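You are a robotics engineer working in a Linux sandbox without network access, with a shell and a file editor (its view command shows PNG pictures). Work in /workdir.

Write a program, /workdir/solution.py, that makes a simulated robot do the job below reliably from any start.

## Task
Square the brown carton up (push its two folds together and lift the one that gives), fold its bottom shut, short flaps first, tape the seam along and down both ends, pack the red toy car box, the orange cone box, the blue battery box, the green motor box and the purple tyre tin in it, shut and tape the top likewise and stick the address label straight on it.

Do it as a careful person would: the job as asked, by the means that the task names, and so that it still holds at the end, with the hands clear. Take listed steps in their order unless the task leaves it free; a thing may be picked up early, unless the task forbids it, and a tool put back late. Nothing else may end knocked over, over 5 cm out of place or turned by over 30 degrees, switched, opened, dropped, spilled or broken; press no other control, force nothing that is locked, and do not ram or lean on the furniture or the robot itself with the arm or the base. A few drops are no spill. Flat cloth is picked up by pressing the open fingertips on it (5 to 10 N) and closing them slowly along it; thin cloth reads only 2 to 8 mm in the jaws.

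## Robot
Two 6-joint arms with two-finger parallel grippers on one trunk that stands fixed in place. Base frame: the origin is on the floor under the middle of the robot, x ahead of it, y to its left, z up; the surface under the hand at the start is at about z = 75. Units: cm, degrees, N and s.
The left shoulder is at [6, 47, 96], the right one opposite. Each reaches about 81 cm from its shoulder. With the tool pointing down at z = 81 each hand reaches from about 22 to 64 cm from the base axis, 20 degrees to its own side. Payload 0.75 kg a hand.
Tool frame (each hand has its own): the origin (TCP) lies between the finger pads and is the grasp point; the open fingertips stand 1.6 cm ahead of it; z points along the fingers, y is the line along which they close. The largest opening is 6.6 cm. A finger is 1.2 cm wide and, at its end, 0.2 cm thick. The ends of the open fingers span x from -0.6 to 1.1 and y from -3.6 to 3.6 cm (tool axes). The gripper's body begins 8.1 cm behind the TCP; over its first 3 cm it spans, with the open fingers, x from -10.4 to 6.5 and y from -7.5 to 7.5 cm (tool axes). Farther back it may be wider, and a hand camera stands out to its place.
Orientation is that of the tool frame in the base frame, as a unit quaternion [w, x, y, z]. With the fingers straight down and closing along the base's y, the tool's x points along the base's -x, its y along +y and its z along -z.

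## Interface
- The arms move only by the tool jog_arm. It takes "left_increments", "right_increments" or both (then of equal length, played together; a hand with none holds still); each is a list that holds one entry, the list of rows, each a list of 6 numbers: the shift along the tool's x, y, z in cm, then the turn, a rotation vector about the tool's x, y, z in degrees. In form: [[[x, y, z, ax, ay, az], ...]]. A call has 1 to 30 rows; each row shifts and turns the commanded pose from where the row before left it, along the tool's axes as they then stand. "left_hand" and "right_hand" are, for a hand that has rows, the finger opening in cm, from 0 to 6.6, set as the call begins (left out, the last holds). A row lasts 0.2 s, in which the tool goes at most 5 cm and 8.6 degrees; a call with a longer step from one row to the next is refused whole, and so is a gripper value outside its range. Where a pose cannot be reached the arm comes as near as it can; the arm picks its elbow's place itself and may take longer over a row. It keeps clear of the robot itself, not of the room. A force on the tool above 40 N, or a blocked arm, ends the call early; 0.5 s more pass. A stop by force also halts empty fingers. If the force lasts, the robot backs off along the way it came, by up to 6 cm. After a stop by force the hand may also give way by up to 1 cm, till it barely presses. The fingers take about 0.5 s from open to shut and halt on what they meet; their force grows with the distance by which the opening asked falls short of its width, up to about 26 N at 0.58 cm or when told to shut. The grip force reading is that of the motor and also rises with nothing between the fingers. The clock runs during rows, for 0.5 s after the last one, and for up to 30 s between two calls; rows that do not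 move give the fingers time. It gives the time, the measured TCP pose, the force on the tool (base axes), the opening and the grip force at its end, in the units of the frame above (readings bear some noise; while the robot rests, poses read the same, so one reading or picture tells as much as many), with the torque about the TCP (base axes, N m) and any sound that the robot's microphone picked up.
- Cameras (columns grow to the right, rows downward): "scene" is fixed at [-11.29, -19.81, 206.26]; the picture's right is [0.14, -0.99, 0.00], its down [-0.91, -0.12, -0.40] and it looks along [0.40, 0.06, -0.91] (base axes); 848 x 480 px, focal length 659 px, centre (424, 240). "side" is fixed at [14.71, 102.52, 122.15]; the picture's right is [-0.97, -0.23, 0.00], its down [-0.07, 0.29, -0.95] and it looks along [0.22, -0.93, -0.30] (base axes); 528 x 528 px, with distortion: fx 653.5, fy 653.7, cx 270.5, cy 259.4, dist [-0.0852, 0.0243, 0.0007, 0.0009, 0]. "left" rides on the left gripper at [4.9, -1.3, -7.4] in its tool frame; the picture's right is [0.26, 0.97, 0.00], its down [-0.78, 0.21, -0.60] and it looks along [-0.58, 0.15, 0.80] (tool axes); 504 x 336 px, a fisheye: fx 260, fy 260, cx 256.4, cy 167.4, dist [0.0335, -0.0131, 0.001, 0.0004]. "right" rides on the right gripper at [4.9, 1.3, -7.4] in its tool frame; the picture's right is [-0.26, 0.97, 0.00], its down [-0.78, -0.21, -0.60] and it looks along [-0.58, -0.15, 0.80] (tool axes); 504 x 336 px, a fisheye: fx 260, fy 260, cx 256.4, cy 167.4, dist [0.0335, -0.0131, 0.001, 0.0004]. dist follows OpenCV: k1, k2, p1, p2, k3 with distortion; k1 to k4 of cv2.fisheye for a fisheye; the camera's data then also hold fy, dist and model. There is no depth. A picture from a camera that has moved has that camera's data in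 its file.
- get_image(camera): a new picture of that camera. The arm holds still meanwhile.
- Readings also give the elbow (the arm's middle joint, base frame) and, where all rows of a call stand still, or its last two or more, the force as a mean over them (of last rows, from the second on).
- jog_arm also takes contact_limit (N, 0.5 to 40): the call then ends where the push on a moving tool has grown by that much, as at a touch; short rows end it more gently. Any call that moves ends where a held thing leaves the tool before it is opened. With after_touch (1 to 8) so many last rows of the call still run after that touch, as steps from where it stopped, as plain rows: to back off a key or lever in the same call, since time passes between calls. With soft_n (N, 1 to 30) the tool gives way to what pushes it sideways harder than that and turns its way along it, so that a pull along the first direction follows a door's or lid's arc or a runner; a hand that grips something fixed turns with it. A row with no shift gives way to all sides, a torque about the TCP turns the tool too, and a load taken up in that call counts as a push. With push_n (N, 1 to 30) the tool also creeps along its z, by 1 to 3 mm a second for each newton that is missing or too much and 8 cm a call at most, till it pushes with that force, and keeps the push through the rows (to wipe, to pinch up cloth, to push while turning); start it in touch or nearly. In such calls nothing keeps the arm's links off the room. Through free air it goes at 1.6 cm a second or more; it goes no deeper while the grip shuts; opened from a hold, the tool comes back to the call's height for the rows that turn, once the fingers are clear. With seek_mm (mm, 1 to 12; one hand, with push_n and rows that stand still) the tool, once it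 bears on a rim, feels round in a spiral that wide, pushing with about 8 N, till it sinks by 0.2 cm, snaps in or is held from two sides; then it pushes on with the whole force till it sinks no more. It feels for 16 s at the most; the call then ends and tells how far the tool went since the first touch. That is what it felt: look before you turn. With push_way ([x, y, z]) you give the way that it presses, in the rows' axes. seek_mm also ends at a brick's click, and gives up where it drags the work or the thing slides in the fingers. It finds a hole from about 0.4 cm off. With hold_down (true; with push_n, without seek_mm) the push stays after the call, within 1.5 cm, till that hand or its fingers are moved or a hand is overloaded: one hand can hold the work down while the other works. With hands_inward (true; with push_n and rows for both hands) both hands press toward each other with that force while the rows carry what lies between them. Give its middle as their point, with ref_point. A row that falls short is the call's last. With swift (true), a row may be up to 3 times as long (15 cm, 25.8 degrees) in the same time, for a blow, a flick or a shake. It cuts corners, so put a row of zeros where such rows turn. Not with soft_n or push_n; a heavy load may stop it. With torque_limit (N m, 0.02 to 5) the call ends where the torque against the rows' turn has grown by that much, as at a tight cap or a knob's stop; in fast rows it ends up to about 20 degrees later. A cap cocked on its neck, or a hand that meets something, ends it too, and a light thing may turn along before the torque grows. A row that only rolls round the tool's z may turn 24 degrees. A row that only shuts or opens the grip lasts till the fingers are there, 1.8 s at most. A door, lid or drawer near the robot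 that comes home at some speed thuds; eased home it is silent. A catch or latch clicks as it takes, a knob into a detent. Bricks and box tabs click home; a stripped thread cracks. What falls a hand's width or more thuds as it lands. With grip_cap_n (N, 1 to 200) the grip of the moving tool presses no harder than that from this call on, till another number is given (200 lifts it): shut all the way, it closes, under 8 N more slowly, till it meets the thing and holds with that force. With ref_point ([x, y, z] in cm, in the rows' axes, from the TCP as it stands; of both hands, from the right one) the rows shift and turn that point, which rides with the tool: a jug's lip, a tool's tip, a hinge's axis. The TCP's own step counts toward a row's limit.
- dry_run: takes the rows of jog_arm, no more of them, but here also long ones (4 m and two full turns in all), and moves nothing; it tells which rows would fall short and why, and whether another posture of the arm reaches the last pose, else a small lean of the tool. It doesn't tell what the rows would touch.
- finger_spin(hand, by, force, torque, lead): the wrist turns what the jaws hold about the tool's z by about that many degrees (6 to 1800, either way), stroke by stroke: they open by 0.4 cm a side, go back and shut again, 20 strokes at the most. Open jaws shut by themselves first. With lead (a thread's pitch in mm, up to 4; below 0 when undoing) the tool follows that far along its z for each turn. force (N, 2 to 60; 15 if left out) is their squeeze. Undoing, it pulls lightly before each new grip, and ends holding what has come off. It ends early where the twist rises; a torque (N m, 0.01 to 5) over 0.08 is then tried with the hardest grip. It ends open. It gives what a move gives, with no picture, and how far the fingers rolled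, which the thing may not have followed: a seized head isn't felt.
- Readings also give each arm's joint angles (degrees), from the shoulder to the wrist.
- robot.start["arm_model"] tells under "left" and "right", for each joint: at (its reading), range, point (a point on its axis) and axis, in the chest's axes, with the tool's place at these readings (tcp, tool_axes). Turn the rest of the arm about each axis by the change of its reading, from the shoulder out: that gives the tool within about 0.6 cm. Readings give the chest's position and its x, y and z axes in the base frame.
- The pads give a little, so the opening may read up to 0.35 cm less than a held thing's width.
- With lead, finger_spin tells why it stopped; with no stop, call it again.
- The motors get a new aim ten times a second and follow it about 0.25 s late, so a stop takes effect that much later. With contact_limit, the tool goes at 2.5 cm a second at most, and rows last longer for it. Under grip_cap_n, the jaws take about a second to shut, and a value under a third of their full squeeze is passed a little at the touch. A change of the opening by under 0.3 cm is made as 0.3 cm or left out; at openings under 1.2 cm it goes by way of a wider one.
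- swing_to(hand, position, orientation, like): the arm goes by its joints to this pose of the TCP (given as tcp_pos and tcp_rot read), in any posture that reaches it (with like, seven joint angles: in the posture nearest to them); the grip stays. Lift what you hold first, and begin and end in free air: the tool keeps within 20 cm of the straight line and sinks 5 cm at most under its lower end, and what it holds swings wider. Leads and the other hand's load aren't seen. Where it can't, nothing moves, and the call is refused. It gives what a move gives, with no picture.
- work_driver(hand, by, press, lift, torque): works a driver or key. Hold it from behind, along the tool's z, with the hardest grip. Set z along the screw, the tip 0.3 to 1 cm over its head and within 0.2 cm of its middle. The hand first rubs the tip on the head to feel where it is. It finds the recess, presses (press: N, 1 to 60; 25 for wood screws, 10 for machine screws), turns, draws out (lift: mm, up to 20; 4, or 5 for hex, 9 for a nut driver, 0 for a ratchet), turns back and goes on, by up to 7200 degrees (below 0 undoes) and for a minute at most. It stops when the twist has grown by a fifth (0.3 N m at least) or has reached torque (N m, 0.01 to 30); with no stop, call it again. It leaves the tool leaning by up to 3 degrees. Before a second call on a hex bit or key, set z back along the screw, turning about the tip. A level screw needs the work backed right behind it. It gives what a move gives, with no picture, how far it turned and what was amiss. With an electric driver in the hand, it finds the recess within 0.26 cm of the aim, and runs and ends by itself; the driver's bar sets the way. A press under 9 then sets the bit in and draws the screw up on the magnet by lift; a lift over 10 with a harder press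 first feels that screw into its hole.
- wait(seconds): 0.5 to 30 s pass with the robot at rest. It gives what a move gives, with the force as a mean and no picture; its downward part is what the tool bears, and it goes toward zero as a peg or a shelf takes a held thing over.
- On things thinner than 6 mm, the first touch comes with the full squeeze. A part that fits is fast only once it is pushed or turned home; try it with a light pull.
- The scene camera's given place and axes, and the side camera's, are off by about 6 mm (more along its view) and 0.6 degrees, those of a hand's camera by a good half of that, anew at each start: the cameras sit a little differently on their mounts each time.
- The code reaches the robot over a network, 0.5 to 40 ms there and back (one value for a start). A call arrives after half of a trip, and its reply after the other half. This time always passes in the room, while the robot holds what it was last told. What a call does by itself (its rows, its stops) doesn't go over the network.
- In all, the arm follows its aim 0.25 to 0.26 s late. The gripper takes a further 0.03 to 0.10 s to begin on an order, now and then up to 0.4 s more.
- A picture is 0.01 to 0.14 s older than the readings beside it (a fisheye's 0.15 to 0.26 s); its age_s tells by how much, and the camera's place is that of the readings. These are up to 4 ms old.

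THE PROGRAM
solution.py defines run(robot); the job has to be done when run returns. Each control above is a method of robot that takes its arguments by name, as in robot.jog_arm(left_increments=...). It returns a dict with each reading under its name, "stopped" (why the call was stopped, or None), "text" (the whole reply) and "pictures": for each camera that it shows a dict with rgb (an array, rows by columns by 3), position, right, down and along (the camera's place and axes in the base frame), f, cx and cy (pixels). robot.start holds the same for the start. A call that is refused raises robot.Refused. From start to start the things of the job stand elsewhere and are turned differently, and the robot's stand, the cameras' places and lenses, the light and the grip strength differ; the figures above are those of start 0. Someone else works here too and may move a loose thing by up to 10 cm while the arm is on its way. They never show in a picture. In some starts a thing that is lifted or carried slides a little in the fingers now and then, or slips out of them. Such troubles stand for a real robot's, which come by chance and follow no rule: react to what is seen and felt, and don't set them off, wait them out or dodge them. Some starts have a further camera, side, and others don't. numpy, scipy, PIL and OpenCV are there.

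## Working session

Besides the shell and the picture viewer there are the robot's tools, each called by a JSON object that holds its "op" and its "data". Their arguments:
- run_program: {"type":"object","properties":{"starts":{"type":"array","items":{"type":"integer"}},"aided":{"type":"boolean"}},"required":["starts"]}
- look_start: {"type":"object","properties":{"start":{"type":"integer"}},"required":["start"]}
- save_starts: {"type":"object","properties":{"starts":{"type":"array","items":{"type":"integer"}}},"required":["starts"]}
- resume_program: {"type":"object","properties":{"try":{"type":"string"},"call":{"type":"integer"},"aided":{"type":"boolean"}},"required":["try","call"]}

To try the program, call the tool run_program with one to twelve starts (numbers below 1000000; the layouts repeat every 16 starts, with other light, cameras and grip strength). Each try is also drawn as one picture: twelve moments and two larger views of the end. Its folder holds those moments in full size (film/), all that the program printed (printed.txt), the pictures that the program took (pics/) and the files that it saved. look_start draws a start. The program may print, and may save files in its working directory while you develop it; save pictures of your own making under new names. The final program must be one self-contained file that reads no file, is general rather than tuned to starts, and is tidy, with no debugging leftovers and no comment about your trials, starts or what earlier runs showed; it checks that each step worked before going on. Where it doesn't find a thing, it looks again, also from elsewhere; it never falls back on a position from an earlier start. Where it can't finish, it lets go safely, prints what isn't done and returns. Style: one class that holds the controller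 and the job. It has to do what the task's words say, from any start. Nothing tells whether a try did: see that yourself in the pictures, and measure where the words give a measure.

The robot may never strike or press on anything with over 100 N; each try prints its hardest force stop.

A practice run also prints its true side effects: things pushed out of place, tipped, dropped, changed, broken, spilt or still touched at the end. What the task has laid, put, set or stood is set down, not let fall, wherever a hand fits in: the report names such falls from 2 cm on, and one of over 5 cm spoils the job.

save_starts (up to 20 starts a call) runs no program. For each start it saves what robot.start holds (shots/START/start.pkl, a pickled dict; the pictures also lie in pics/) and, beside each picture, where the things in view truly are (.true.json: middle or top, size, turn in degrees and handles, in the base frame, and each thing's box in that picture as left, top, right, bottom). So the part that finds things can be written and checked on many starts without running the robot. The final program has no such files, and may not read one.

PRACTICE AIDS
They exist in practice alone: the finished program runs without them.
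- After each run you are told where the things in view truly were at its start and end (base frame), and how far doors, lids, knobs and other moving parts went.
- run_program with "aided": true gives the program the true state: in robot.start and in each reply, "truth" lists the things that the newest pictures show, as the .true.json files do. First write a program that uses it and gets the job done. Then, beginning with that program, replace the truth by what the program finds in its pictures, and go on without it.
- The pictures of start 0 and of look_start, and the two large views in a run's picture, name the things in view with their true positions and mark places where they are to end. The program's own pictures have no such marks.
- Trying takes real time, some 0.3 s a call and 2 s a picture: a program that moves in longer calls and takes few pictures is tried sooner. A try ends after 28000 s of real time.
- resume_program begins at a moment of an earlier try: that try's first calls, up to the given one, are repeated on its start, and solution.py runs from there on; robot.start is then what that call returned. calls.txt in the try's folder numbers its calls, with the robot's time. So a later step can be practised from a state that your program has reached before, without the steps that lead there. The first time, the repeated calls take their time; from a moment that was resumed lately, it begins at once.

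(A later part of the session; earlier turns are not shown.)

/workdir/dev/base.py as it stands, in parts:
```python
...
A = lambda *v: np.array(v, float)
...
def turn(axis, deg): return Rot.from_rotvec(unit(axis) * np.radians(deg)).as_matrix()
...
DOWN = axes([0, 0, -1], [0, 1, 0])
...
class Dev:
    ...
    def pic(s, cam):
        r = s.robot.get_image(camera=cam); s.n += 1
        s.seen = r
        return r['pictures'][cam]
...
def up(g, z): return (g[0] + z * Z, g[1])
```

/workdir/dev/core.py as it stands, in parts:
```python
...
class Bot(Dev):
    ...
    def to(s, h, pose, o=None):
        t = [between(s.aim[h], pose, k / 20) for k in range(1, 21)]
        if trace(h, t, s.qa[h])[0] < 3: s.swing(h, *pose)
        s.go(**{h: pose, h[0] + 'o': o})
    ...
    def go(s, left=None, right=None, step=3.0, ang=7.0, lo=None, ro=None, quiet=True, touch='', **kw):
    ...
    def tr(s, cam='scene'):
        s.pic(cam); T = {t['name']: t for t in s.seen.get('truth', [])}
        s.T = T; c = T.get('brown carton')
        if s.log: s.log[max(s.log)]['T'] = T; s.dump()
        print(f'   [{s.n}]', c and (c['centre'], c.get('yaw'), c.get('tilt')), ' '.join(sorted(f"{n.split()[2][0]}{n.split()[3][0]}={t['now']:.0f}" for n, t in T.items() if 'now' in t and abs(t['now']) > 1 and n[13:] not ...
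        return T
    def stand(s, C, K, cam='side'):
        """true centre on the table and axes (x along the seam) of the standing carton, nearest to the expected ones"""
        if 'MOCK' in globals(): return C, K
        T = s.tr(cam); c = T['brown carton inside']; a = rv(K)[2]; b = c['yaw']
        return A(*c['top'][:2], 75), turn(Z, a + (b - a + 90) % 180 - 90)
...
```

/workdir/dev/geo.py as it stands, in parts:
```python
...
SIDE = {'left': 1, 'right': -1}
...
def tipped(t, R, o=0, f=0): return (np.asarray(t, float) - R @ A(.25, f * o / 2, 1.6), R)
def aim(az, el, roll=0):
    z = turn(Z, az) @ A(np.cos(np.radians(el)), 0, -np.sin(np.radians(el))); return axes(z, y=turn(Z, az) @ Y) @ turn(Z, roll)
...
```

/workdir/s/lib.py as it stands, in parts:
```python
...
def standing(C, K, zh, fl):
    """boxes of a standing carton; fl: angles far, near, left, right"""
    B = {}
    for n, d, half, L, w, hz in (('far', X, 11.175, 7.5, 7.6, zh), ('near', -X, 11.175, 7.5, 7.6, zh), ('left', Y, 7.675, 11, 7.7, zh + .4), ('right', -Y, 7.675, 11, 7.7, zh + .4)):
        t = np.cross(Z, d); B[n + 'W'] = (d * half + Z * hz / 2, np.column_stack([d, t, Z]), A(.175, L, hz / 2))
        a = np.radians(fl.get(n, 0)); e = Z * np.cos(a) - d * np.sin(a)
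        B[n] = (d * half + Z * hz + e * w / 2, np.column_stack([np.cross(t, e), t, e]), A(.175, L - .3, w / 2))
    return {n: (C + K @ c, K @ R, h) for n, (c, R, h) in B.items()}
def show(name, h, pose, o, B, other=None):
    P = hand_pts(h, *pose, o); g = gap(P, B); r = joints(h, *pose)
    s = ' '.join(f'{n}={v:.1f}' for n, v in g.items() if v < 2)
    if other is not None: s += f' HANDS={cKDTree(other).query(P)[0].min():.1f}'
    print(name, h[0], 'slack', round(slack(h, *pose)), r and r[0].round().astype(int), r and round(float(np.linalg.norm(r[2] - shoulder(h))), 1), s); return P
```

```bash
cd /workdir; for e in e8 e9 e10 e20 e18 e23 e26 e29 e30 e5 e6 e17; do echo "## $e"; cat dev/$e.py; done; cat dev/turnlib.py; cat dev/m
```

```text
## e8
def run(robot):
    d = Dev(robot)
    K = turn(Z, -2); c = A(41.1, -3.0, 75)
    W = lambda x, s, z: c + K @ A(x, 11 - s, z)
    L = lambda s, z, t=24: tipped(W(-3, s - .6, z + .25), K @ turn(X, -t) @ turn(Z, 90) @ DOWN)
    R = lambda s, z, t=14, x=-3: tipped(W(x, s, z), K @ turn(X, t) @ DOWN, 6.6, -1)
    d.go(left=L(-1, 12), right=R(38.5, 12), lo=0, ro=6.6, quiet=True)
    d.go(left=L(-1, 2), right=R(38.5, 2), step=2, quiet=True)
    d.go(left=L(-1, -1.5), step=.3, contact_limit=5, quiet=True)
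    d.go(right=R(38.5, -1.5), step=.3, contact_limit=5, quiet=True)
    zl = d.tip('left')[2] - 75.25; zr = d.tip('right', -1)[2] - 75; print(zl, zr)
    for h in (.3, .6, .85):
        d.go(left=L(-.8, zl - .6), right=R(38.5, zr + h), quiet=True); d.settle('right', *R(38.5, zr + h), w=(0, 0, 1))
        zc = d.cmd['right'][0][2] - R(0, 0)[0][2]
        d.go(right=R(35.5, zc - .3), step=.5, quiet=True); print('height', d.tip('right', -1)[2] - 75 - zr); d.tr('side'); d.pic('left')
        for i in range(1, 7):
            d.go(left=L(-.8 + .25 * i, zl - .6), right=R(35.5 - .4 * i, zr + h + min(1.2 * i, 2.6)), step=.5, quiet=True); T = d.tr('side'); print(d.F('left'), d.F('right'), d.tip('right', -1)[2] - 75 - zr)
            if T['brown carton left wall']['now'] > 3: return
            if max(np.linalg.norm(d.F(k)) for k in SIDE) > 30: break
        d.go(left=L(-.8, zl - .6), right=[R(35.5, zr + 1), R(38.5, zr + 1)], step=.7, quiet=True)
## e9
FROM='016'
def run(robot):
    d = Dev(robot); d.tr('side'); c, K = d.frame()
    W = lambda x, s, z: c + K @ A(x, 11 - s, z)
    L = lambda s, z, t=24: tipped(W(-3, s - .6, z + .25), K @ turn(X, -t) @ turn(Z, 90) @ DOWN)
    R = lambda s, z, t=10, x=-2: tipped(W(x, s, z), K @ turn(X, t) @ DOWN, 6.6, -1)
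    sh = lambda a: np.interp(a, [25, 70], [0, 8])
    def C(a, b=1.0):
        r = np.radians(a); return R(22 + sh(a) + (15 - b) * np.cos(r) - .3, .45 + (15 - b) * np.sin(r) + np.interp(a, [10, 55], [1, -.8]))
    for a0, a1 in ((10, 25), (28, 49), (52, 73)):
        aa = np.arange(a0, a1 + 1, 3)
        d.go(left=[L(sh(a) + .5, .3, np.interp(a, [30, 72], [24, 33])) for a in aa], right=[C(a) for a in aa], step=2); d.tr('side')
    d.go(right=[C(a, 1.2) for a in (76, 79, 82)], step=2); d.tr('side')
    d.go(left=L(5, 3, 33), step=1); d.tr('side')
    d.go(right=[C(a, 1.2) for a in (86, 90, 95)], step=.7); d.tr('side'); c, K = d.frame()
    def P(f):
        r = np.radians(f); return tipped(W(-4.6 - 5.5 * np.cos(r) - .7 * np.sin(r), -.2 + 5.5 * np.sin(r) - .7 * np.cos(r), 7.5), K @ aim(-25, 20))
    d.go(left=[L(-3, 12, 33), tipped(W(-10, -4, 10), K @ aim(-25, 20)), P(-15)], quiet=True)
    for f0, f1 in ((0, 60), (70, 120)):
        d.go(left=[P(f) for f in range(f0, f1 + 1, 10)], step=1.5); d.tr('left'); d.pic('side')
    d.go(left=tipped(W(-13, 6, 8), K @ aim(-25, 20)), step=1.5); d.tr('left')
    p, Q = d.cmd['right']; d.go(right=[(p + A(0, -1, 2), Q), (p + A(0, -5, 6), Q)], step=.7); d.tr('left'); d.tr('side')
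## e10
FROM='018'
def run(robot):
    d = Dev(robot); d.tr('side'); c, K = d.frame()
    W = lambda x, s, z: c + K @ A(x, 11 - s, z)
    p, Q = d.cmd['right']; t = p + Q @ A(.25, -3.3, 1.6)
    d.go(right=tipped(t + A(0, -.3, -.5), K @ turn(X, -1) @ DOWN, 6.6, -1), ang=2); d.tr('side')
    def P(f, r0=6.5):
        r = np.radians(f); return tipped(W(-4.6 - r0 * np.cos(r) - .7 * np.sin(r), -.2 + r0 * np.sin(r) - .7 * np.cos(r), 7.5), K @ aim(-25, 20))
    d.go(left=[(d.cmd['left'][0] + A(0, 5, 9), d.cmd['left'][1]), tipped(W(-11, -4, 10), K @ aim(-25, 20)), P(-20)], quiet=True)
    def both(f):
        d.go(left=[P(a) for a in np.linspace(f - 15, f, 6)] + [P(f)] * 2, quiet=True); a = d.F('left'); pa = d.pose('left')[0]; d.tr('left')
        d.go(left=[P(a) for a in np.linspace(f, f - 15, 6)] + [P(f - 15)] * 2, quiet=True); b = d.F('left')
        print(f, 'fwd', a, 'back', b, 'mean', (a + b) / 2, 'moved', pa - d.pose('left')[0])
    both(-8)
    for f in (20, 45, 70, 95, 120): both(f)
    d.pic('side')
## e20
FROM='032'
def plan(c, K):
    W = lambda x, y, z: c + K @ A(x + 7.7, y, z - 75)
    def P(f, s, r0=5.0, t=0):
        r = np.radians(f); return tipped(W(0, s * (11.2 - r0 * np.sin(r) + .45 * np.cos(r)), 92.35 + r0 * np.cos(r) + .35 * np.sin(r)), K @ turn(X, t) @ DOWN)
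    def L(f, s, y, R, r0=5.5):
        r = np.radians(f); return tipped(W(s * (7.7 - r0 * np.sin(r) + .8 * np.cos(r)), y, 92.75 + r0 * np.cos(r) + .3 * np.sin(r)), K @ R)
    return W, P, L
def run(robot):
    d = Bot(robot); d.tr('side'); c, K = d.frame(); W, P, L = plan(c, K)
    RL = K @ aim(-75, 35)
    d.to("left", tipped(W(-2, 22, 97), RL))
    d.go(left=tipped(W(0, 16, 94), RL), right=[up(P(60, 1, t=20), 8), up(P(-15, -1, t=25), 5), P(-15, -1, t=25)], lo=5, ro=0)
    d.go(left=tipped(W(0, 11.9, 90.5), RL), step=1, quiet=False)
    d.go(right=[P(f, -1, 5.5, np.interp(f, [0, 90], [25, 0])) for f in range(-5, 46, 10)], quiet=False, touch='r'); d.tr('side')
    d.go(right=[P(f, -1, 5, np.interp(f, [0, 90], [25, 0])) for f in range(55, 96, 10)], quiet=False, touch='r'); d.tr('side')
    d.go(left=tipped(W(0, 16, 100), RL))
    for z in (90.0, 89.2, 88.4):
        c, K = d.frame(); W, P, L = plan(c, K)
        Q = lambda z: tipped(W(0, -11 + 4, z), K @ DOWN)
        d.go(right=[Q(93), Q(z)], step=.8, quiet=False, touch='r'); d.tr('side')
        d.go(right=Q(98), step=2); T = d.tr('side')
        if T['brown carton right bottom flap']['now'] > 85: break
    c, K = d.frame(); W, P, L = plan(c, K)
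    RB = aim(-70, 45); RF = aim(20, 45)
    d.go(left=[up(L(-25, 1, 6, RB), 6), L(-25, 1, 6, RB)], right=[tipped(W(-3, -5, 103), K @ aim(20, 60)), up(L(-25, -1, 3, RF), 5), L(-25, -1, 3, RF)][:], lo=0, quiet=False)
    for f0, f1 in ((-15, 45), (55, 95)):
        ff = range(f0, f1 + 1, 10)
        d.go(left=[L(f, 1, 6, RB, np.interp(f, [40, 90], [5.5, 4.5])) for f in ff], right=[L(f, -1, np.interp(f, [30, 90], [3, -2]), RF, np.interp(f, [40, 90], [5.5, 4.5])) for f in ff], quiet=False, touch='lr'); d.tr('side')
    d.go(left=[L(50, 1, 6, RB), up(L(30, 1, 8, RB), 3)], right=[L(50, -1, -2, RF), up(L(0, -1, -4, RF), 3)]); d.tr('side'); d.tr('left')
## e18
FROM='020'
def run(robot):
    d = Bot(robot); d.tr('side'); c, Kz = d.frame()
    K0 = Kz @ LIE; C0 = c + A(0, -.4, 7.85)
    def G(C, K, out=0, sg=1):
        u, v, n = K.T; z = unit(v - .36 * u)
        return (C - 10.6 * v + 7.7 * n + 1 * u - out * z, axes(z, y=sg * n))
    sg = -1
    d.go(left=tipped(A(35, 25, 95), d.aim['left'][1]), right=up(d.aim['right'], 6))
    d.swing('right', *up(G(C0, K0, 4, sg), 6))
    d.go(right=G(C0, K0, 4, sg), ro=4, step=1.5, quiet=False); d.go(right=G(C0, K0, 0, sg), step=1, quiet=False)
    d.go(right=[d.aim['right']] * 4, ro=0, touch='r', quiet=False); d.tr('side'); d.pic('right')
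    def at(r, lift):
        K = turn(Z, -4 * (1 - r / 90)) @ turn(Y, r) @ LIE; C = C0 + (A(40, -12, 0) - C0) * r / 90; C[2] = 75 + rise(K) + lift
        return G(C, K, 0, sg)
    d.go(right=at(0, 2), step=.6, touch='r', quiet=False); d.tr('side')
    for r0 in (0, 45):
        d.go(right=[at(r, 2) for r in range(r0 + 5, r0 + 46, 5)], touch='r', quiet=False); d.tr('side')
    d.go(right=at(90, -.2), step=.5, touch='r', quiet=False); d.tr('side')
    d.go(right=[d.aim['right']] * 3, ro=3); d.go(right=up(d.aim['right'], 6)); d.tr('side'); d.tr('scene')
## e23
FROM='035'; CALL=107
def run(robot):
    d = Bot(robot); d.tr('side'); c, K = d.frame()
    W = lambda x, y, z: c + K @ A(x + 7.7, y, z - 75)
    Q = lambda z: tipped(W(0, 7, z), K @ turn(X, 10) @ DOWN)
    d.go(left=tipped(A(38, 14, 100), aim(-90, 35)), right=[Q(99), Q(95)], ro=0)
    d.go(right=Q(89.9), step=1, touch='r'); d.tr('side'); d.go(right=[Q(95), up(Q(101.5), 0)], step=2); d.tr('side'); c, K = d.frame()
    C = c + K @ A(7.7, 0, 0); R0 = axes(A(0, .36, -1), y=-X)
    G = lambda C, K, out=0: (C + K @ (A(7.7, -1, 23.3) - out * R0[:, 2]), K @ R0)
    d.go(right=[G(C, K, 5), G(C, K)], ro=4, step=2); d.go(right=[d.aim['right']] * 4, ro=0, touch='r')
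    a0 = rv(K)[2]; E = A(42, -12, 75)
    d.go(right=[G(C + (E - C) * t, turn(Z, a0 + (-90 - a0) * t)) for t in np.linspace(.1, 1, 10)], ang=5, touch='r', quiet=False)
    d.go(right=[d.aim['right']] * 3, ro=3); d.go(right=G(E, turn(Z, -90), 5))
    C, K = d.stand(E, np.eye(3))
    def L(h, f, x, r0=5.5):
        s = SIDE[h]; r = np.radians(f); el = np.interp(f, [0, 90], [25, 42])
        return tipped(C + K @ A(x, s * (7.7 - r0 * np.sin(r) + .8 * np.cos(r)), 17.75 + r0 * np.cos(r) + .6 * np.sin(r)), K @ aim(-90 * s, el))
    d.to('right', up(L('right', -30, 0), 5), 5); d.go(left=L('left', -20, 0), right=L('right', -20, 0), lo=5, ro=5, quiet=False)
    for f0, f1 in ((-10, 20), (30, 60), (70, 100)):
        d.go(**{h: [L(h, f, 0, np.interp(f, [40, 90], [5.5, 5])) for f in range(f0, f1 + 1, 5)] for h in SIDE}, quiet=False, touch='lr'); d.tr('side')
## e26
FROM='038'; CALL=118
def run(robot):
    d = Bot(robot); C, K = d.stand(A(40.6, -11.2, 75), np.eye(3)); zh = 17.35
    R = K @ turn(Y, -12) @ turn(Z, -90) @ DOWN
    H = lambda u, z, v=-3.2: tipped(C + K @ A(u, v, zh + z), R, 6.6, 1)
    B = lambda v, z, el=0, u=8: tipped(C + K @ A(u, v, zh + .45 + z), K @ aim(-75, el))
    S = lambda u, z: tipped(C + K @ A(u, 1, zh + z), K @ aim(-20, 42, -90))
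    d.to('right', H(6.2, 14), 6.6); d.to('left', S(-17, 17), 0); d.go(left=S(-13, 6))
    d.go(left=S(-7.8, 4)); d.go(left=S(-7.5, -.8), step=1, touch='l', quiet=False); d.tr('side')
    d.go(right=H(6, 5)); d.go(right=H(4.8, -2.4), step=.8, touch='r', quiet=False); d.tr('side')
    d.go(left=[S(-9, 1.5), S(-14, 4), S(-17, 9)], step=1.5); d.tr('side')
    d.to('left', tipped(C + K @ A(-15, 16, zh + 14), K @ aim(-50, 20))); d.to('left', B(13, 12), 0)
    d.go(left=B(6, 11)); d.go(left=B(6, 7.6), step=1, touch='l', quiet=False)
    for w in (B(2.5, 6.8), B(.5, 4.8, 5)):
        d.go(left=w, step=.7, touch='l', quiet=False); T = d.tr('side')
    if 'MOCK' not in globals() and np.linalg.norm(d.err('left')) > 3: return
    d.go(right=[H(4, 5), H(2, 13)], step=2); d.tr('side')
    d.go(left=[B(-.5, 2.5, 20), B(1.5, -1, 38)], step=.7, touch='l', quiet=False)
    C, K = d.stand(C, K); D = lambda v, z, el=0: tipped(C + K @ A(-3, -v, zh + .45 + z), K @ aim(75, el))
    d.to('right', up(H(2, 13, -12), 8)); d.to('right', D(12, 18), 0); d.go(right=D(6, 11)); d.go(right=D(6, 7.6), step=1, touch='r', quiet=False)
    for w in ([D(2.5, 6.8), D(.5, 4.8, 5)], [D(-.5, 2.5, 20), D(1.5, -.5, 38)]):
        d.go(right=w, step=.7, touch='r', quiet=False); T = d.tr('side')
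    d.go(right=D(7, 9, 38), left=B(7, 9, 38)); d.tr('side')
## e29
FROM='043'; CALL=130
def run(robot):
    d = Bot(robot); C, K = d.stand(A(40.6, -11.2, 75), np.eye(3)); zh = 17.35
    R = K @ turn(Y, -12) @ turn(Z, -90) @ DOWN
    H = lambda u, z, v=-3.2: tipped(C + K @ A(u, v, zh + z), R, 6.6, 1)
    B = lambda f, u=-9.2: pinch('left', C, K, zh, f, u)
    d.to('left', B(0, -16), 4); d.go(left=B(0), step=1.5, quiet=False); d.go(left=[B(0)] * 3, lo=0, touch='l', quiet=False); d.tr('side')
    d.go(left=[B(f) for f in range(5, 46, 5)], touch='l', quiet=False); T = d.tr('side')
    d.go(right=[H(4, 5), H(2, 13), up(H(2, 13, -12), 8)], step=2); d.tr('side')
    d.go(left=[B(f) for f in range(50, 86, 5)], touch="l", quiet=False); d.tr('side')
    d.go(left=[B(f) for f in range(75, 44, -10)], touch='l'); d.go(left=[B(45)] * 2, lo=3); d.go(left=B(45, -16)); d.to('left', (A(30, 8, 105), aim(-30, 20)))
    C, K = d.stand(C, K); D = lambda f, u=-9.2: pinch('right', C, K, zh, f, u)
    d.to('right', up(D(0, -16), 12), 4); d.go(right=D(0, -16)); d.go(right=D(0), step=1.5, quiet=False); d.go(right=[D(0)] * 3, ro=0, touch='r', quiet=False); d.tr('side')
    d.go(right=[D(f) for f in range(5, 81, 5)], touch='r', quiet=False); d.tr('side')
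    d.go(right=[D(f) for f in range(75, 44, -10)], touch='r'); d.go(right=[D(45)] * 2, ro=3); d.go(right=D(45, -16)); d.to('right', (A(30, -30, 105), aim(30, 40)))
    C, K = d.stand(C, K)
    P = lambda v, z: tipped(C + K @ A(-2, v, zh + .62 + .6 + z), K @ aim(-70, 22))
    d.to('left', P(4, 10), 0); d.go(left=P(-3.5, 7)); d.go(left=P(-3.5, -3), step=.7, touch='l', quiet=False); d.tr('side'); d.pic('left'); d.tr('scene'); print(d.T.get('red tape gun'))
## e30
FROM='043'; CALL=130
def run(robot):
    d = Bot(robot); C, K = d.stand(A(40.6, -11.2, 75), np.eye(3)); zh = 17.35
    R = K @ turn(Y, -12) @ turn(Z, -90) @ DOWN
    H = lambda u, z, v=-3.2: tipped(C + K @ A(u, v, zh + z), R, 6.6, 1)
    B = lambda f, u=-9.8: up(pinch('left', C, K, zh, f, u), -.4 - f / 90)
    T = lambda f, dz=0: tipped(C + K @ A(2.5, 7.4 - 6.2 * np.sin(np.radians(f)), zh + .6 + 6.2 * np.cos(np.radians(f)) + dz), K @ turn(X, 12) @ turn(Y, -15) @ turn(Z, -90) @ DOWN)
    d.to('left', B(0, -16), 4); d.go(left=B(0), step=1.5); d.go(left=[B(0)] * 3, lo=0, touch='l')
    d.go(left=[B(f) for f in range(5, 41, 5)], touch='l', quiet=False); d.tr('side')
    d.go(right=[H(4, 5), H(2, 10)], step=2); d.go(left=[B(f) for f in range(45, 61, 5)], touch='l', quiet=False); d.tr('side')
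    d.go(right=T(55, 4), ro=0); d.go(right=[T(55), T(62, -.8)], step=.7, touch='r', quiet=False); d.tr('side')
    d.go(left=[B(55)] * 3, lo=3); d.go(left=B(55, -17)); d.tr('side')
    d.go(right=[T(f, -1) for f in range(65, 91, 5)], touch='r', quiet=False); d.tr('side')
    d.go(right=[T(70), T(50), T(50, 7)], left=(A(26, 12, 107), aim(-30, 10)))
    C, K = d.stand(C, K); D = lambda f, u=-9.8: up(pinch('right', C, K, zh, f, u), -.2 - f / 130)
    P = lambda v, z: tipped(C + K @ A(1, v, zh + .62 + .6 + z), K @ aim(-70, 22))
    d.to('right', up(D(0, -14), 12), 4); d.to('left', P(10, 10), 0); d.go(right=[up(D(0, -16), 5), D(0, -16)]); d.go(right=D(0), step=1.5); d.go(right=[D(0)] * 3, ro=0, touch='r'); d.tr('side')
    d.go(right=[D(f) for f in range(5, 61, 5)], touch='r', quiet=False); d.tr('side')
    d.go(left=P(-4, 7)); d.go(left=P(-4, 2), step=.7, touch='l', quiet=False); d.tr('side')
    d.go(right=[D(57)] * 3, ro=3); d.go(right=D(57, -17)); d.tr('side')
    d.go(left=P(-3.5, -3), step=.7, touch='l', quiet=False); d.to('right', (A(26, -32, 105), aim(30, 40))); d.tr('side'); d.pic('left'); d.tr('scene'); print(d.T.get('red tape gun'))
## e5
def run(robot):
    d = Dev(robot)
    G = turn(Z, 8) @ DOWN; u = turn(Z, 8) @ X
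    p = A(32, -42.9, 77.2)
    d.go(right=(p + 12 * Z, G), left=(A(33, 10, 100), axes([0.2, -1, -.25], y=[1, 0.2, 0])), ro=5, quiet=True)
    d.go(right=(p, G), step=1.5)
    d.go(right=[d.cmd['right']] * 4, ro=0); d.pic('right')
    for a in (20, 45, 60, 75):
        r = np.radians(a); d.go(right=(p + u * 25 * (1 - np.cos(r)) * .6 + Z * (25 * np.sin(r) + 1.3), G), step=1); d.pic('side')
    d.go(right=(d.cmd['right'][0] + 8 * Z, G), step=1); d.pic('side'); d.pic('right')
    d.go(right=(A(41, -20, 112), DOWN), step=2); d.pic('side'); d.pic('right'); d.pic('left'); d.pic('scene')
## e6
FROM='012'
def run(robot):
    d = Dev(robot)
    off = A(-9.1, 0, 25.7)
    def G(c, psi):
        R = turn(X, psi) @ turn(Y, 16) @ DOWN
        return (A(*c) - R @ off, R)
    def snap():
        d.pic('left'); d.pic('side'); d.pic('scene')
        for t in d.seen.get('truth', []):
            if 'tape' in t['name'] or t['name'] == 'brown carton': print('    ', t['name'], t['centre'], t['yaw'], t['tilt'], t['foot_top_z'])
    L = axes([0.45, -0.6, -0.66], x=[-0.3, 0.5, -0.8])
    d.go(left=(A(33, 2, 84), L), right=G((43, -8, 83), 15), step=2, lo=6.6, quiet=True)
    d.go(right=G((43, -8, 77), 15), step=.7)
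    d.go(right=G((43, -8, 75.4), 15), step=.3)
    d.go(right=G((43, -12, 75.4), 15), step=.4); snap()
    d.go(right=G((43, -17, 75.4), 15), step=.4); snap()
    d.go(right=G((43, -17, 80), 15), step=.7); snap()
    d.go(right=G((43, -20, 80), -20), step=2)
    d.go(right=G((43, -20, 75.4), -20), step=.4)
    d.go(right=G((43, -26, 75.4), -20), step=.4); snap()
    d.go(right=G((43, -26, 81), -20), step=.7); snap()
## e17
FROM='020'
def run(robot):
    d = Bot(robot); d.tr('side'); c, Kz = d.frame(); FLIP.update(left=1, right=1)
    K0 = Kz @ LIE; C0 = c + A(0, -.4, 7.85); o = 3; off = (0, 3)
    G = lambda h, half, b: grip(h, C0, K0, 0, b, o, half, off)
    d.go(left=up(d.aim['left'], 10), right=up(d.aim['right'], 6))
    for h in SIDE:
        print(h, [joints(h, *G(h, 12, b))[0].round() for b in (0, 20, 40)])
        d.swing(h, *up(G(h, 16, 30), 12))
    for b in (35, 15, 2):
        d.go(**{h: G(h, 13.5, b) for h in SIDE}, lo=o, ro=o)
        half = 10.6
        d.go(**{h: G(h, half, b) for h in SIDE}, step=.4, touch='lr')
        half -= (1.9 - (d.err('left') - d.err('right'))[1]) / 2; print('beta', b, half)
        d.go(**{h: G(h, half, b) for h in SIDE}, step=.4, touch='lr'); d.tr('side')
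        d.go(**{h: up(G(h, half, b), 3) for h in SIDE}, step=.4, touch='lr', quiet=False); d.tr('side'); d.pic('left'); d.pic('right')
        robot.wait(seconds=3); d.n += 1; d.tr('side')
        d.go(**{h: G(h, half, b) for h in SIDE}, step=.4, touch='lr')
        d.go(**{h: G(h, 13.5, b) for h in SIDE}, step=.4); d.tr('side'); c, Kz = d.frame(); K0 = Kz @ LIE; C0 = c + A(0, -.4, 7.85)
def grip(h, C, K, lam, beta, o, half=11.35, off=(0, 0)):
    """fingertips on an end wall; lam: finger line from v toward n; beta: lean about that line"""
    u, v, n = K.T; l = v * np.cos(np.radians(lam)) + n * np.sin(np.radians(lam)); s = SIDE[h]
    m = v * np.sin(np.radians(lam)) - n * np.cos(np.radians(lam))
    z = s * u * np.cos(np.radians(beta)) + m * np.sin(np.radians(beta))
    R = axes(z, y=s * l * FLIP[h])
    return tipped(C - s * u * (half + .6 * abs(np.sin(np.radians(beta)))) + off[0] * v + off[1] * n, R)
FLIP = {'left': -1, 'right': -1}
LIE = np.column_stack([-Y, X, Z])
def rise(K): return 11.35 * abs(K[2, 0]) + 12.75 * abs(K[2, 1]) + 7.85 * abs(K[2, 2])
#!/usr/bin/env python3
"""m [-r RUNPREFIX] [-o out] cols width cam/i,j,k[/x0,y0,x1,y1] ...   (cam: scene side left right film or a glob of saved files; index 'a' = all, 'i:j' slice; start pictures left out)"""
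import sys, cv2, numpy as np, os, glob
a = sys.argv[1:]; run = ''; out = '/workdir/v/a.png'
while a[0].startswith('-'):
    if a[0] == '-r': run = a[1]
    if a[0] == '-o': out = '/workdir/v/' + a[1] + '.png'
    a = a[2:]
run = sorted(glob.glob(f'/workdir/runs/{run}*'))[-1]
cols, w = int(a[0]), int(a[1]); ims = []
if os.path.exists(out): os.remove(out)
for spec in a[2:]:
    cam, *r = spec.split('/')
    if cam == 'film': fs = sorted(glob.glob(f'{run}/film/*.png'))
    elif cam in ('scene', 'side', 'left', 'right'): fs = [f for f in sorted(glob.glob(f'{run}/pics/*_{cam}.png'), key=lambda f: int(os.path.basename(f).split('_')[0])) if '/000_' not in f]
    else: fs = sorted(glob.glob(f'{run}/{cam}.png') + glob.glob(f'{run}/{cam}.jpg'))
    sel = []
    for i in (r[0] if r else 'a').split(','):
        if i == 'a': sel += fs
        elif ':' in i: sel += fs[slice(*[int(v) if v else None for v in i.split(':')])]
        elif -len(fs) <= int(i) < len(fs): sel.append(fs[int(i)])
    for f in sel:
        im = cv2.imread(f)
        if len(r) > 1:
            x0, y0, x1, y1 = map(int, r[1].split(',')); im = im[y0:y1, x0:x1]
        g = im.astype(float) / 255
        im = (np.clip(g / max(np.percentile(g, 99), .3), 0, 1) ** 0.75 * 255).astype('uint8')
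        im = cv2.resize(im, (w, round(im.shape[0] * w / im.shape[1])), interpolation=cv2.INTER_CUBIC if w > im.shape[1] else cv2.INTER_AREA)
        cv2.putText(im, os.path.basename(f)[:-4], (4, 14), 0, .5, (0, 255, 255), 1)
        ims.append(im)
rows = []
for i in range(0, len(ims), cols):
    r = ims[i:i + cols]; h = max(m.shape[0] for m in r)
    r = np.hstack([np.pad(m, ((0, h - m.shape[0]), (0, 0), (0, 0))) for m in r]); rows.append(np.pad(r, ((0, 0), (0, cols * w - r.shape[1]), (0, 0))))
cv2.imwrite(out, np.vstack(rows)); print(run, len(ims), np.vstack(rows).shape)
```

View /workdir/start0/pics/000_scene.png

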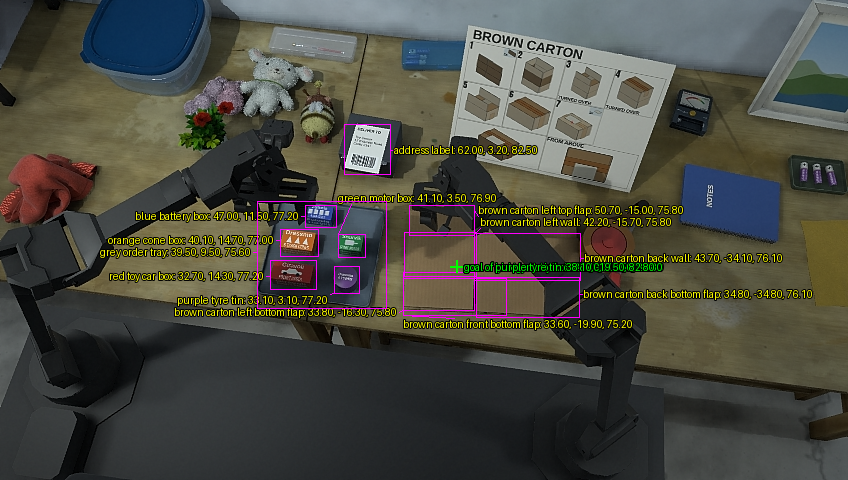

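```bash
cd /workdir; ls runs/048*; ls runs/048*/pics | head -40; cat runs/048*/printed.txt
```

```text
calls.txt
cmd.pkl
film
film.png
pics
printed.txt
solution.py
169_side.json
169_side.png
170_side.json
170_side.png
175_side.json
175_side.png
179_side.json
179_side.png
182_side.json
182_side.png
185_side.json
185_side.png
187_side.json
187_side.png
190_side.json
190_side.png
197_side.json
197_side.png
199_side.json
199_side.png
202_side.json
202_side.png
205_side.json
205_side.png
   [131] ([40.0, -3.5, 87.6], -178.0, 90) bb=-1 fb=-1 lb=106 rb=103 rw=87 
#135 l p=[30.6 -7.2 97.9] e=[0.2 0.4 1.5] r=[-3 -1  1] F=[-5 19 10] o=0.4 j=[  85   50   66   86  -84 -101] 
   [136] ([40.3, -4.4, 87.6], -177.0, 90) bb=-1 bt=5 fb=27 lb=108 rb=96 rw=87 
#138 l p=[30.6 -8.9 96.5] e=[0.2 0.  1.9] r=[-2 -2  0] F=[-2 10 11] o=0.3 j=[  85   53   61   88  -82 -124] 
   [139] ([40.4, -4.6, 87.6], -179.0, 90) bb=-1 fb=55 lb=89 rb=86 rw=87 
#141 r p=[42.6 -9.8 96.8] e=[0.3 0.  0.3] r=[1 0 0] F=[3 4 5] o=0.0 j=[ 46  21  82  -2  58 137] 
   [142] ([40.4, -4.7, 87.6], -179.0, 90) bb=-1 fb=56 lb=89 rb=86 rw=87 
   [145] ([37.7, -7.9, 89.1], 173.0, 89) bb=-1 fb=40 ft=-8 lb=88 rb=83 rw=88 
#146 r p=[ 42.8 -10.3  94.6] e=[0.4 0.2 1.2] r=[ 2 -1  0] F=[ 4  5 12] o=0.0 j=[ 46  21  86  -2  52 136] 
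   [147] ([37.9, -9.1, 88.6], 168.0, 90) bb=-1 fb=46 ft=-10 lb=88 rb=86 rw=89 
   [149] ([36.8, -11.0, 87.6], 158.0, 90) bb=-1 fb=28 ft=-2 lb=88 rb=80 rw=87 
   [155] ([36.4, -9.2, 87.7], 162.0, 90) fb=28 lb=88 rb=79 rw=87 
#156 r p=[ 24.2 -16.8  97.6] e=[0.3 0.  2.6] r=[ 7 -4 -1] F=[ -2 -17  31] o=1.1 j=[ 92  23 118 -75 101  91] 
   [157] ([36.7, -5.3, 87.2], 164.0, 88) bb=19 fb=18 lb=81 rb=81 rw=90 
#159 l p=[ 33.4 -21.1 100.5] e=[ 0.1 -0.3  4.1] r=[-4 -2  0] F=[-5 12 17] o=0.0 j=[  60   50   48 -113  -32  104] 
   [160] ([36.7, -5.6, 87.3], 164.0, 89) bb=27 fb=22 lb=84 rb=83 rw=90 
   [163] ([36.3, -7.0, 87.6], 164.0, 90) bb=43 fb=22 lb=87 rb=86 rw=90 
#164 l p=[ 33.3 -21.4  99.7] e=[-0.3 -1.1  8.3] r=[-7 -3  0] F=[ 3 -8 34] o=0.0 j=[  61   50   50 -102  -30   92] 
   SHORT t: 212.8
left_tcp_pos: [33.3, -21.44, 99.72]
left_tcp_rot: [0.439, 0.586, 0.537, -0.419]
left_force: [3.3, -7.5, 34.4]
left_torque: [2.71, -0.23, -0.57]
left_opening: 0.0
left_finger_force: 25.7
left_joint angles: [60.6, 50.5, 0.0, 50.0, -102.4, -30.2, 91.5]
left_elbow: [19.21, 23.49, 110.49]
right_
```

```bash
cd /workdir; dev/m -r 048 3 480 side/1,2,3,4,5,6
```

```text
/workdir/runs/048_start11 6 (960, 1440, 3)
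```

View /workdir/v/a.png

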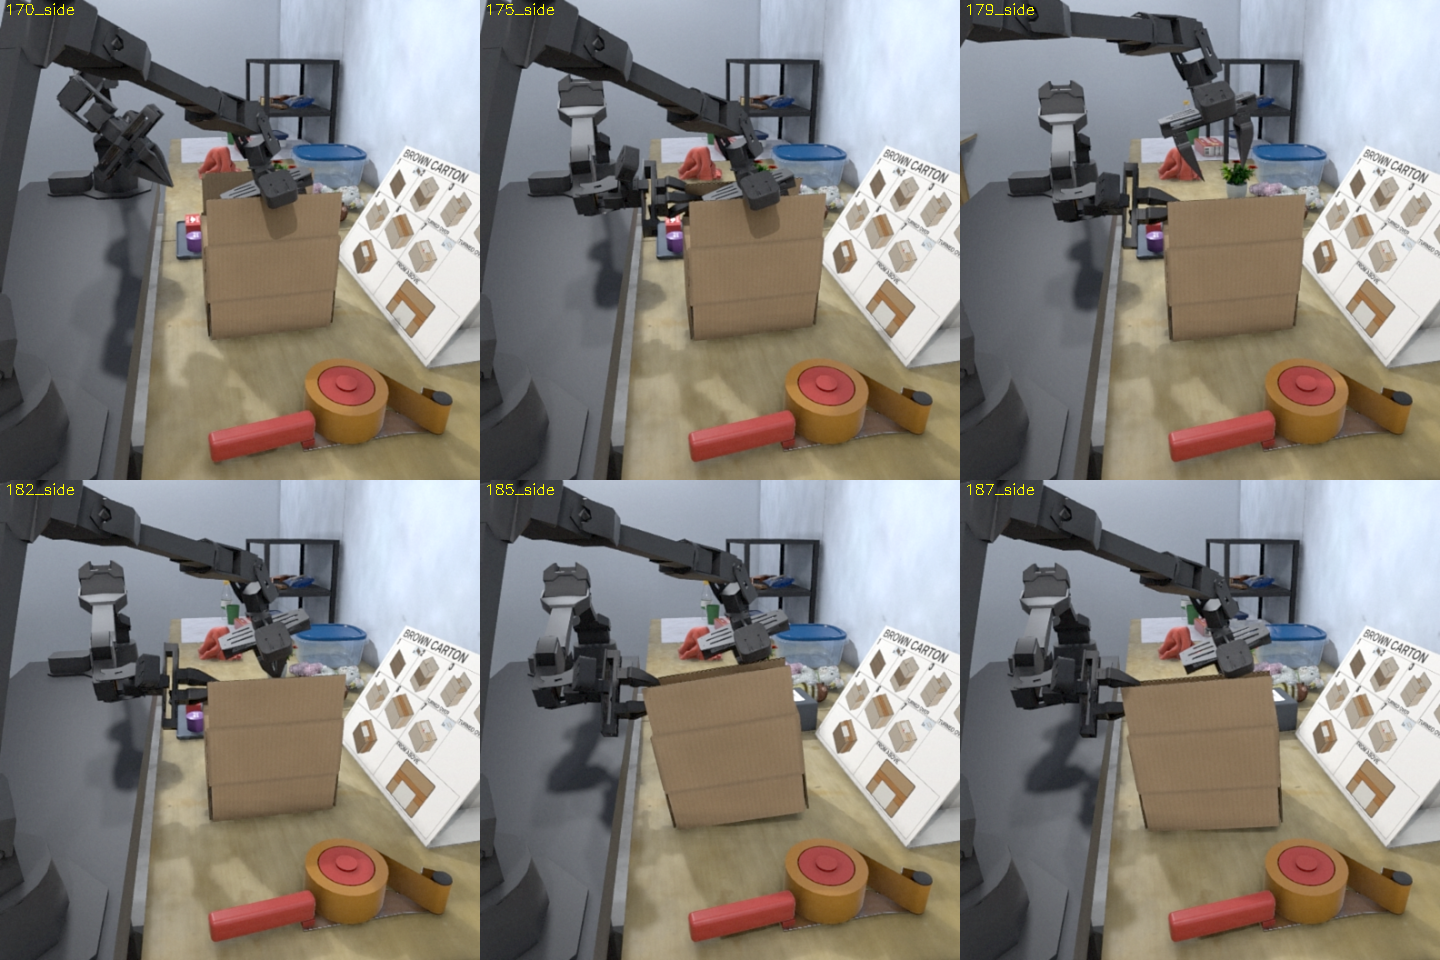

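```bash
cd /workdir; cat s/lib.py; cat runs/043*/printed.txt | cut -c1-150; cat runs/044*/printed.txt | cut -c1-150
```

```text
exec(open('/workdir/dev/base.py').read()); exec(open('/workdir/dev/geo.py').read())
from scipy.spatial import cKDTree
def standing(C, K, zh, fl):
    """boxes of a standing carton; fl: angles far, near, left, right"""
    B = {}
    for n, d, half, L, w, hz in (('far', X, 11.175, 7.5, 7.6, zh), ('near', -X, 11.175, 7.5, 7.6, zh), ('left', Y, 7.675, 11, 7.7, zh + .4), ('right', -Y, 7.675, 11, 7.7, zh + .4)):
        t = np.cross(Z, d); B[n + 'W'] = (d * half + Z * hz / 2, np.column_stack([d, t, Z]), A(.175, L, hz / 2))
        a = np.radians(fl.get(n, 0)); e = Z * np.cos(a) - d * np.sin(a)
        B[n] = (d * half + Z * hz + e * w / 2, np.column_stack([np.cross(t, e), t, e]), A(.175, L - .3, w / 2))
    return {n: (C + K @ c, K @ R, h) for n, (c, R, h) in B.items()}
def show(name, h, pose, o, B, other=None):
    P = hand_pts(h, *pose, o); g = gap(P, B); r = joints(h, *pose)
    s = ' '.join(f'{n}={v:.1f}' for n, v in g.items() if v < 2)
    if other is not None: s += f' HANDS={cKDTree(other).query(P)[0].min():.1f}'
    print(name, h[0], 'slack', round(slack(h, *pose)), r and r[0].round().astype(int), r and round(float(np.linalg.norm(r[2] - shoulder(h))), 1), s); return P
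   [119] ([40.2, -3.5, 87.6], -177.0, 90) fb=-1 lb=76 rb=58 rw=87 
#124 l p=[ 31.9 -10.   93.6] e=[-0.  -0.1  1. ] r=[-1 -1  0] F=[-1 -1  7] o=0.0 j=[ 78  43  61 130 -58  -9] 
   [125] ([40.1, -3.6, 87.6], -178.0, 90) bb=-1 fb=-1 lb=76 rb=99 rw=87 
#127 r p=[ 42.3 -14.3  91.7] e=[0.4 0.1 0.9] r=[ 1 -1  0] F=[1 0 8] o=6.6 j=[ 45  23  87 -10  61 137] 
   [128] ([40.1, -3.6, 87.6], -178.0, 90) bb=-1 fb=-1 lb=102 rb=103 rw=87 
   [130] ([40.0, -3.5, 87.6], -178.0, 90) bb=-1 fb=-1 lb=106 rb=103 rw=87 
#134 l p=[ 47.7  -3.2 101.7] e=[-0.  -0.1  1.1] r=[-1  0  0] F=[ 1 -1  8] o=0.0 j=[ 41  34  88 -48 -44  39] 
#135 l p=[ 48.2  -6.4 101.5] e=[0.3 0.2 1.6] r=[-1 -1  0] F=[-6  9  7] o=0.0 j=[ 44  39  80 -46 -40  39] 
   [136] ([40.6, -3.9, 87.6], 180.0, 90) bb=-1 bt=4 fb=18 lb=108 rb=96 rw=87 
#137 l p=[ 48.4  -8.3 100.8] e=[0.4 0.3 2.8] r=[-2 -1  0] F=[-7 10 11] o=0.0 j=[ 45  41  74 -52 -35  45] 
   [138] ([40.9, -3.8, 87.6], 178.0, 90) bb=-1 bt=4 fb=31 lb=108 rb=96 rw=88 
   [140] ([40.9, -3.4, 87.6], 178.0, 90) bb=-1 fb=36 lb=88 rb=82 rw=87 
#141 l p=[48.1 -8.4 94.2] e=[ 0.  -0.3  1.2] r=[-1 -1  0] F=[-7  6  4] o=0.0 j=[  47   45   58 -142  -32  131] 
   [142] ([40.0, -0.1, 87.6], 179.0, 90) bb=-1 fb=89 ft=6 lb=90 rb=90 
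#147 r p=[ 36.3 -15.2 103.1] e=[-0.   0.1  2.4] r=[ 3 -2  0] F=[-2  0 24] o=0.0 j=[  27    6  135  128   68 -151] 
#148 r p=[36.4 -9.6 98.8] e=[-0.   0.2  0.9] r=[2 0 0] F=[-5  0  7] o=0.0 j=[  36   13  129  134   58 -154] 
   [149] ([39.5, -1.0, 87.6], -179.0, 90) bb=63 fb=90 lb=90 rb=90 rw=87 
#150 r p=[35.8 -9.2 96.5] e=[-0.7  1.1  3. ] r=[ 4 -2  1] F=[-7  4 13] o=0.0 j=[  41    6  120   84   28 -105] 
   [151] ([39.1, -1.7, 87.6], -174.0, 90) bb=73 fb=90 lb=90 rb=90 rw=87 
   [153] ([36.1, -3.7, 87.6], -154.0, 90) bb=37 fb=53 lb=89 rb=88 rw=87 
   [134] ([40.0, -3.5, 87.6], -178.0, 90) bb=-1 fb=-1 lb=108 rb=96 rw=87 
#136 l p=[ 47.9  -8.6 101.3] e=[ 0.1 -0.1  4.5] r=[-4 -3  0] F=[-4  4 15] o=0.0 j=[ 45  42  74 -51 -37  43] 
   [137] ([40.2, -3.6, 87.6], -178.0, 90) bb=-1 bt=2 fb=27 lb=108 rb=96 rw=87 
   [139] ([40.1, -1.4, 87.4], -178.0, 87) bb=-1 fb=56 ft=11 lb=91 rb=86 
#140 l p=[48.1 -8.  94.9] e=[ 0.2 -0.3  2.7] r=[-2 -1  0] F=[-4  2 11] o=0.0 j=[  46   42   69 -102  -25   90] 
   [141] ([40.1, 0.3, 87.0], -178.0, 81) bb=-1 fb=87 lb=90 rb=89 
#145 r p=[36.9 -8.9 98.7] e=[-0.1  0.3  1.1] r=[2 0 0] F=[-5 -2  9] o=0.0 j=[  35   16  126  129   60 -151] 
   [146] ([39.9, -0.3, 87.3], -178.0, 89) bb=63 fb=90 lb=90 rb=90 rw=87 
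#147 r p=[36.6 -8.6 97. ] e=[-0.5  1.3  3.9] r=[ 5 -3  1] F=[-12  -3  21] o=0.0 j=[  37   10  122  108   39 -132] 
   [148] ([39.5, -0.7, 87.4], -175.0, 89) bb=74 fb=90 lb=90 rb=90 rw=87 
   [149] ([39.5, -0.7, 87.4], -175.0, 89) bb=74 fb=90 lb=90 rb=90 rw=87 
#151 l p=[47.6 -5.3 94.4] e=[3.8 3.  2.8] r=[-2 -1  4] F=[ 0  0 -2] o=0.0 j=[  47   37   78 -103  -17   94] 
   STOP 151 stopped in row 5 (left hand): the arm was blocked (hand on something outsid
   [152] ([37.9, -0.3, 87.6], -163.0, 90) bb=74 fb=90 lb=90 rb=90 rw=88 
   [154] ([37.0, -2.1, 87.7], -156.0, 90) bb=38 fb=89 ft=6 lb=90 rb=90 
   [156] ([37.0, -2.1, 87.7], -156.0, 90) bb=38 fb=89 ft=6 lb=90 rb=90 rw=87 
None
```

```bash
cd /workdir; cat > s/t1.py <<'E'
exec(open('/workdir/s/lib.py').read())
C=A(40.6,-11.2,75);K=np.eye(3);zh=17.35
def H(u,z,v=-3.2,t=0): return tipped(C+K@A(u,v,zh+z),K@turn(X,t)@turn(Y,-12)@turn(Z,-90)@DOWN,6.6,1)
def B(h,v,z,el,u,roll=0,az=75): s=SIDE[h]; return tipped(C+K@A(u,s*v,zh+.45+z),K@aim(-s*az,el,roll))
for t,z in ((0,-1.5),(10,-1.5),(14,-1.5)):
  for f,v,zz,el in ((20,3.1,8.6,0),(35,1.3,7.65,0),(50,0,6.2,3),(65,0,4.2,10),(80,.7,2,18),(90,.7,.9,24)):
    Bx=standing(C,K,zh,dict(left=f))
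    del Bx['near'],Bx['far']
    P=show(f't{t} f{f}','right',H(4.8,z,t=t),6.6,Bx)
    show('      ','left',B('left',v,zz,el,6),0,Bx,P)
E
python3 s/t1.py
```

```text
t0 f20 r slack 35 [ 46  23  87 -10  62 140] 47.8 left=1.9 rightW=1.9 right=0.8
       l slack 31 [  44   37   82  130   41 -138] 49.3 left=-0.0 HANDS=2.7
t0 f35 r slack 35 [ 46  23  87 -10  62 140] 47.8 left=0.2 rightW=1.9 right=0.8
       l slack 30 [  46   40   78  131   40 -138] 50.5 leftW=1.8 left=-0.1 HANDS=1.4
t0 f50 r slack 35 [ 46  23  87 -10  62 140] 47.8 left=0.5 rightW=1.9 right=0.8
       l slack 26 [  47   42   75  127   36 -135] 51.4 leftW=0.5 left=0.0 HANDS=0.5
t0 f65 r slack 35 [ 46  23  87 -10  62 140] 47.8 left=1.2 rightW=1.9 right=0.8
       l slack 21 [  47   42   74  116   31 -125] 51.8 leftW=0.4 left=0.1 HANDS=0.4
t0 f80 r slack 35 [ 46  23  87 -10  62 140] 47.8 left=0.9 rightW=1.9 right=0.8
       l slack 17 [  47   42   73   99   27 -110] 52.0 leftW=1.2 left=0.1 HANDS=0.8
t0 f90 r slack 35 [ 46  23  87 -10  62 140] 47.8 left=1.2 rightW=1.9 right=0.8
       l slack 15 [ 47  43  70  81  25 -92] 52.8 leftW=1.0 left=0.2 HANDS=0.9
t10 f20 r slack 41 [ 42  19  94  -1  52 134] 45.3 rightW=1.3 right=-0.2
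       l slack 31 [  44   37   82  130   41 -138] 49.3 left=-0.0 HANDS=3.5
t10 f35 r slack 41 [ 42  19  94  -1  52 134] 45.3 left=1.6 rightW=1.3 right=-0.2
       l slack 30 [  46   40   78  131   40 -138] 50.5 leftW=1.8 left=-0.1 HANDS=2.4
t10 f50 r slack 41 [ 42  19  94  -1  52 134] 45.3 left=1.5 rightW=1.3 right=-0.2
       l slack 26 [  47   42   75  127   36 -135] 51.4 leftW=0.5 left=0.0 HANDS=1.6
t10 f65 r slack 41 [ 42  19  94  -1  52 134] 45.3 left=2.0 rightW=1.3 right=-0.2
       l slack 21 [  47   42   74  116   31 -125] 51.8 leftW=0.4 left=0.1 HANDS=1.5
t10 f80 r slack 41 [ 42  19  94  -1  52 134] 45.3 left=1.6 rightW=1.3 right=-0.2
       l slack 17 [  47   42   73   99   27 -110] 52.0 leftW=1.2 left=0.1 HANDS=2.5
t10 f90 r slack 41 [ 42  19  94  -1  52 134] 45.3 left=1.7 rightW=1.3 right=-0.2
       l slack 15 [ 47  43  70  81  25 -92] 52.8 leftW=1.0 left=0.2 HANDS=2.6
t14 f20 r slack 38 [ 41  17  97   3  48 130] 44.4 rightW=1.0 right=-0.2
       l slack 31 [  44   37   82  130   41 -138] 49.3 left=-0.0 HANDS=3.9
t14 f35 r slack 38 [ 41  17  97   3  48 130] 44.4 rightW=1.0 right=-0.2
       l slack 30 [  46   40   78  131   40 -138] 50.5 leftW=1.8 left=-0.1 HANDS=2.8
t14 f50 r slack 38 [ 41  17  97   3  48 130] 44.4 left=2.0 rightW=1.0 right=-0.2
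       l slack 26 [  47   42   75  127   36 -135] 51.4 leftW=0.5 left=0.0 HANDS=1.9
t14 f65 r slack 38 [ 41  17  97   3  48 130] 44.4 rightW=1.0 right=-0.2
       l slack 21 [  47   42   74  116   31 -125] 51.8 leftW=0.4 left=0.1 HANDS=2.0
t14 f80 r slack 38 [ 41  17  97   3  48 130] 44.4 left=1.8 rightW=1.0 right=-0.2
       l slack 17 [  47   42   73   99   27 -110] 52.0 leftW=1.2 left=0.1 HANDS=2.8
t14 f90 r slack 38 [ 41  17  97   3  48 130] 44.4 left=1.9 rightW=1.0 right=-0.2
       l slack 15 [ 47  43  70  81  25 -92] 52.8 leftW=1.0 left=0.2 HANDS=2.9
```

```bash
cd /workdir; cat > dev/e31.py <<'E'
FROM='043'; CALL=130
def run(robot):
    d = Bot(robot); C, K = d.stand(A(40.6, -11.2, 75), np.eye(3)); zh = 17.35
    H = lambda u, z, v=-3.2, t=12: tipped(C + K @ A(u, v, zh + z), K @ turn(X, t) @ turn(Y, -12) @ turn(Z, -90) @ DOWN, 6.6, 1)
    def B(h, v, z, el, u=5, az=75): s = SIDE[h]; return tipped(C + K @ A(u, s * v, zh + .45 + z), K @ aim(-s * az, el, 180))
    d.go(right=H(4.8, -2.0), ang=3, touch='r', quiet=False); d.tr('side')
    L = lambda *a: B('left', *a)
    d.to('left', tipped(C + K @ A(-15, 16, zh + 16), K @ aim(-50, 30, -90))); d.to('left', L(14, 13, 5), 0)
    d.go(left=L(7, 10.5, 0)); d.pic('left')
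    for w in ([L(5, 8.3, 0), L(3.1, 7.6, 0)], [L(1.3, 6.6, 0)], [L(0, 5.2, 3)], [L(0, 3.2, 10)], [L(.7, 1.2, 18), L(.7, .3, 22)]):
        d.go(left=w, step=.6, touch='l', quiet=False); d.tr('side')
    d.pic('left')
    d.go(right=[H(4.3, 3), H(3.5, 12, -3.5, 4), H(3, 16, -10, 4)], step=2); d.tr('side')
    d.go(left=[L(.7, 3, 18), L(0, 6, 10), L(2, 10, 10), L(10, 14, 10)], step=1); C, K = d.stand(C, K)
    R = lambda *a: B('right', *a, u=0, az=70)
    d.to('right', up(R(12, 13, 20), 6), 0); d.go(right=R(7, 10.5, 0)); d.pic('right')
    for w in ([R(5, 8.8, 0), R(3.1, 8.2, 0)], [R(1.3, 7.2, 0)], [R(0.3, 5.8, 3)], [R(0.5, 3.8, 10)], [R(.9, 1.8, 18), R(.9, .8, 22)]):
        d.go(right=w, step=.6, touch='r', quiet=False); d.tr('side')
    d.go(right=[R(.9, 3, 18), R(.3, 6, 10), R(2, 10, 10), R(12, 14, 10)], step=1); C, K = d.stand(C, K)
    P = lambda v, z: B('left', v, z, 22, -2)
    d.go(left=P(-3, 8)); d.go(left=P(-3, -1), step=.6, touch='l', quiet=False); d.tr('side'); d.pic('left'); d.tr('scene')
E
dev/b core turnlib flaplib e31; dev/mock 168.26 | tail
```

```text
   swing left [ 35.  19. 101. 115.  46.  52.]
mock ok
```

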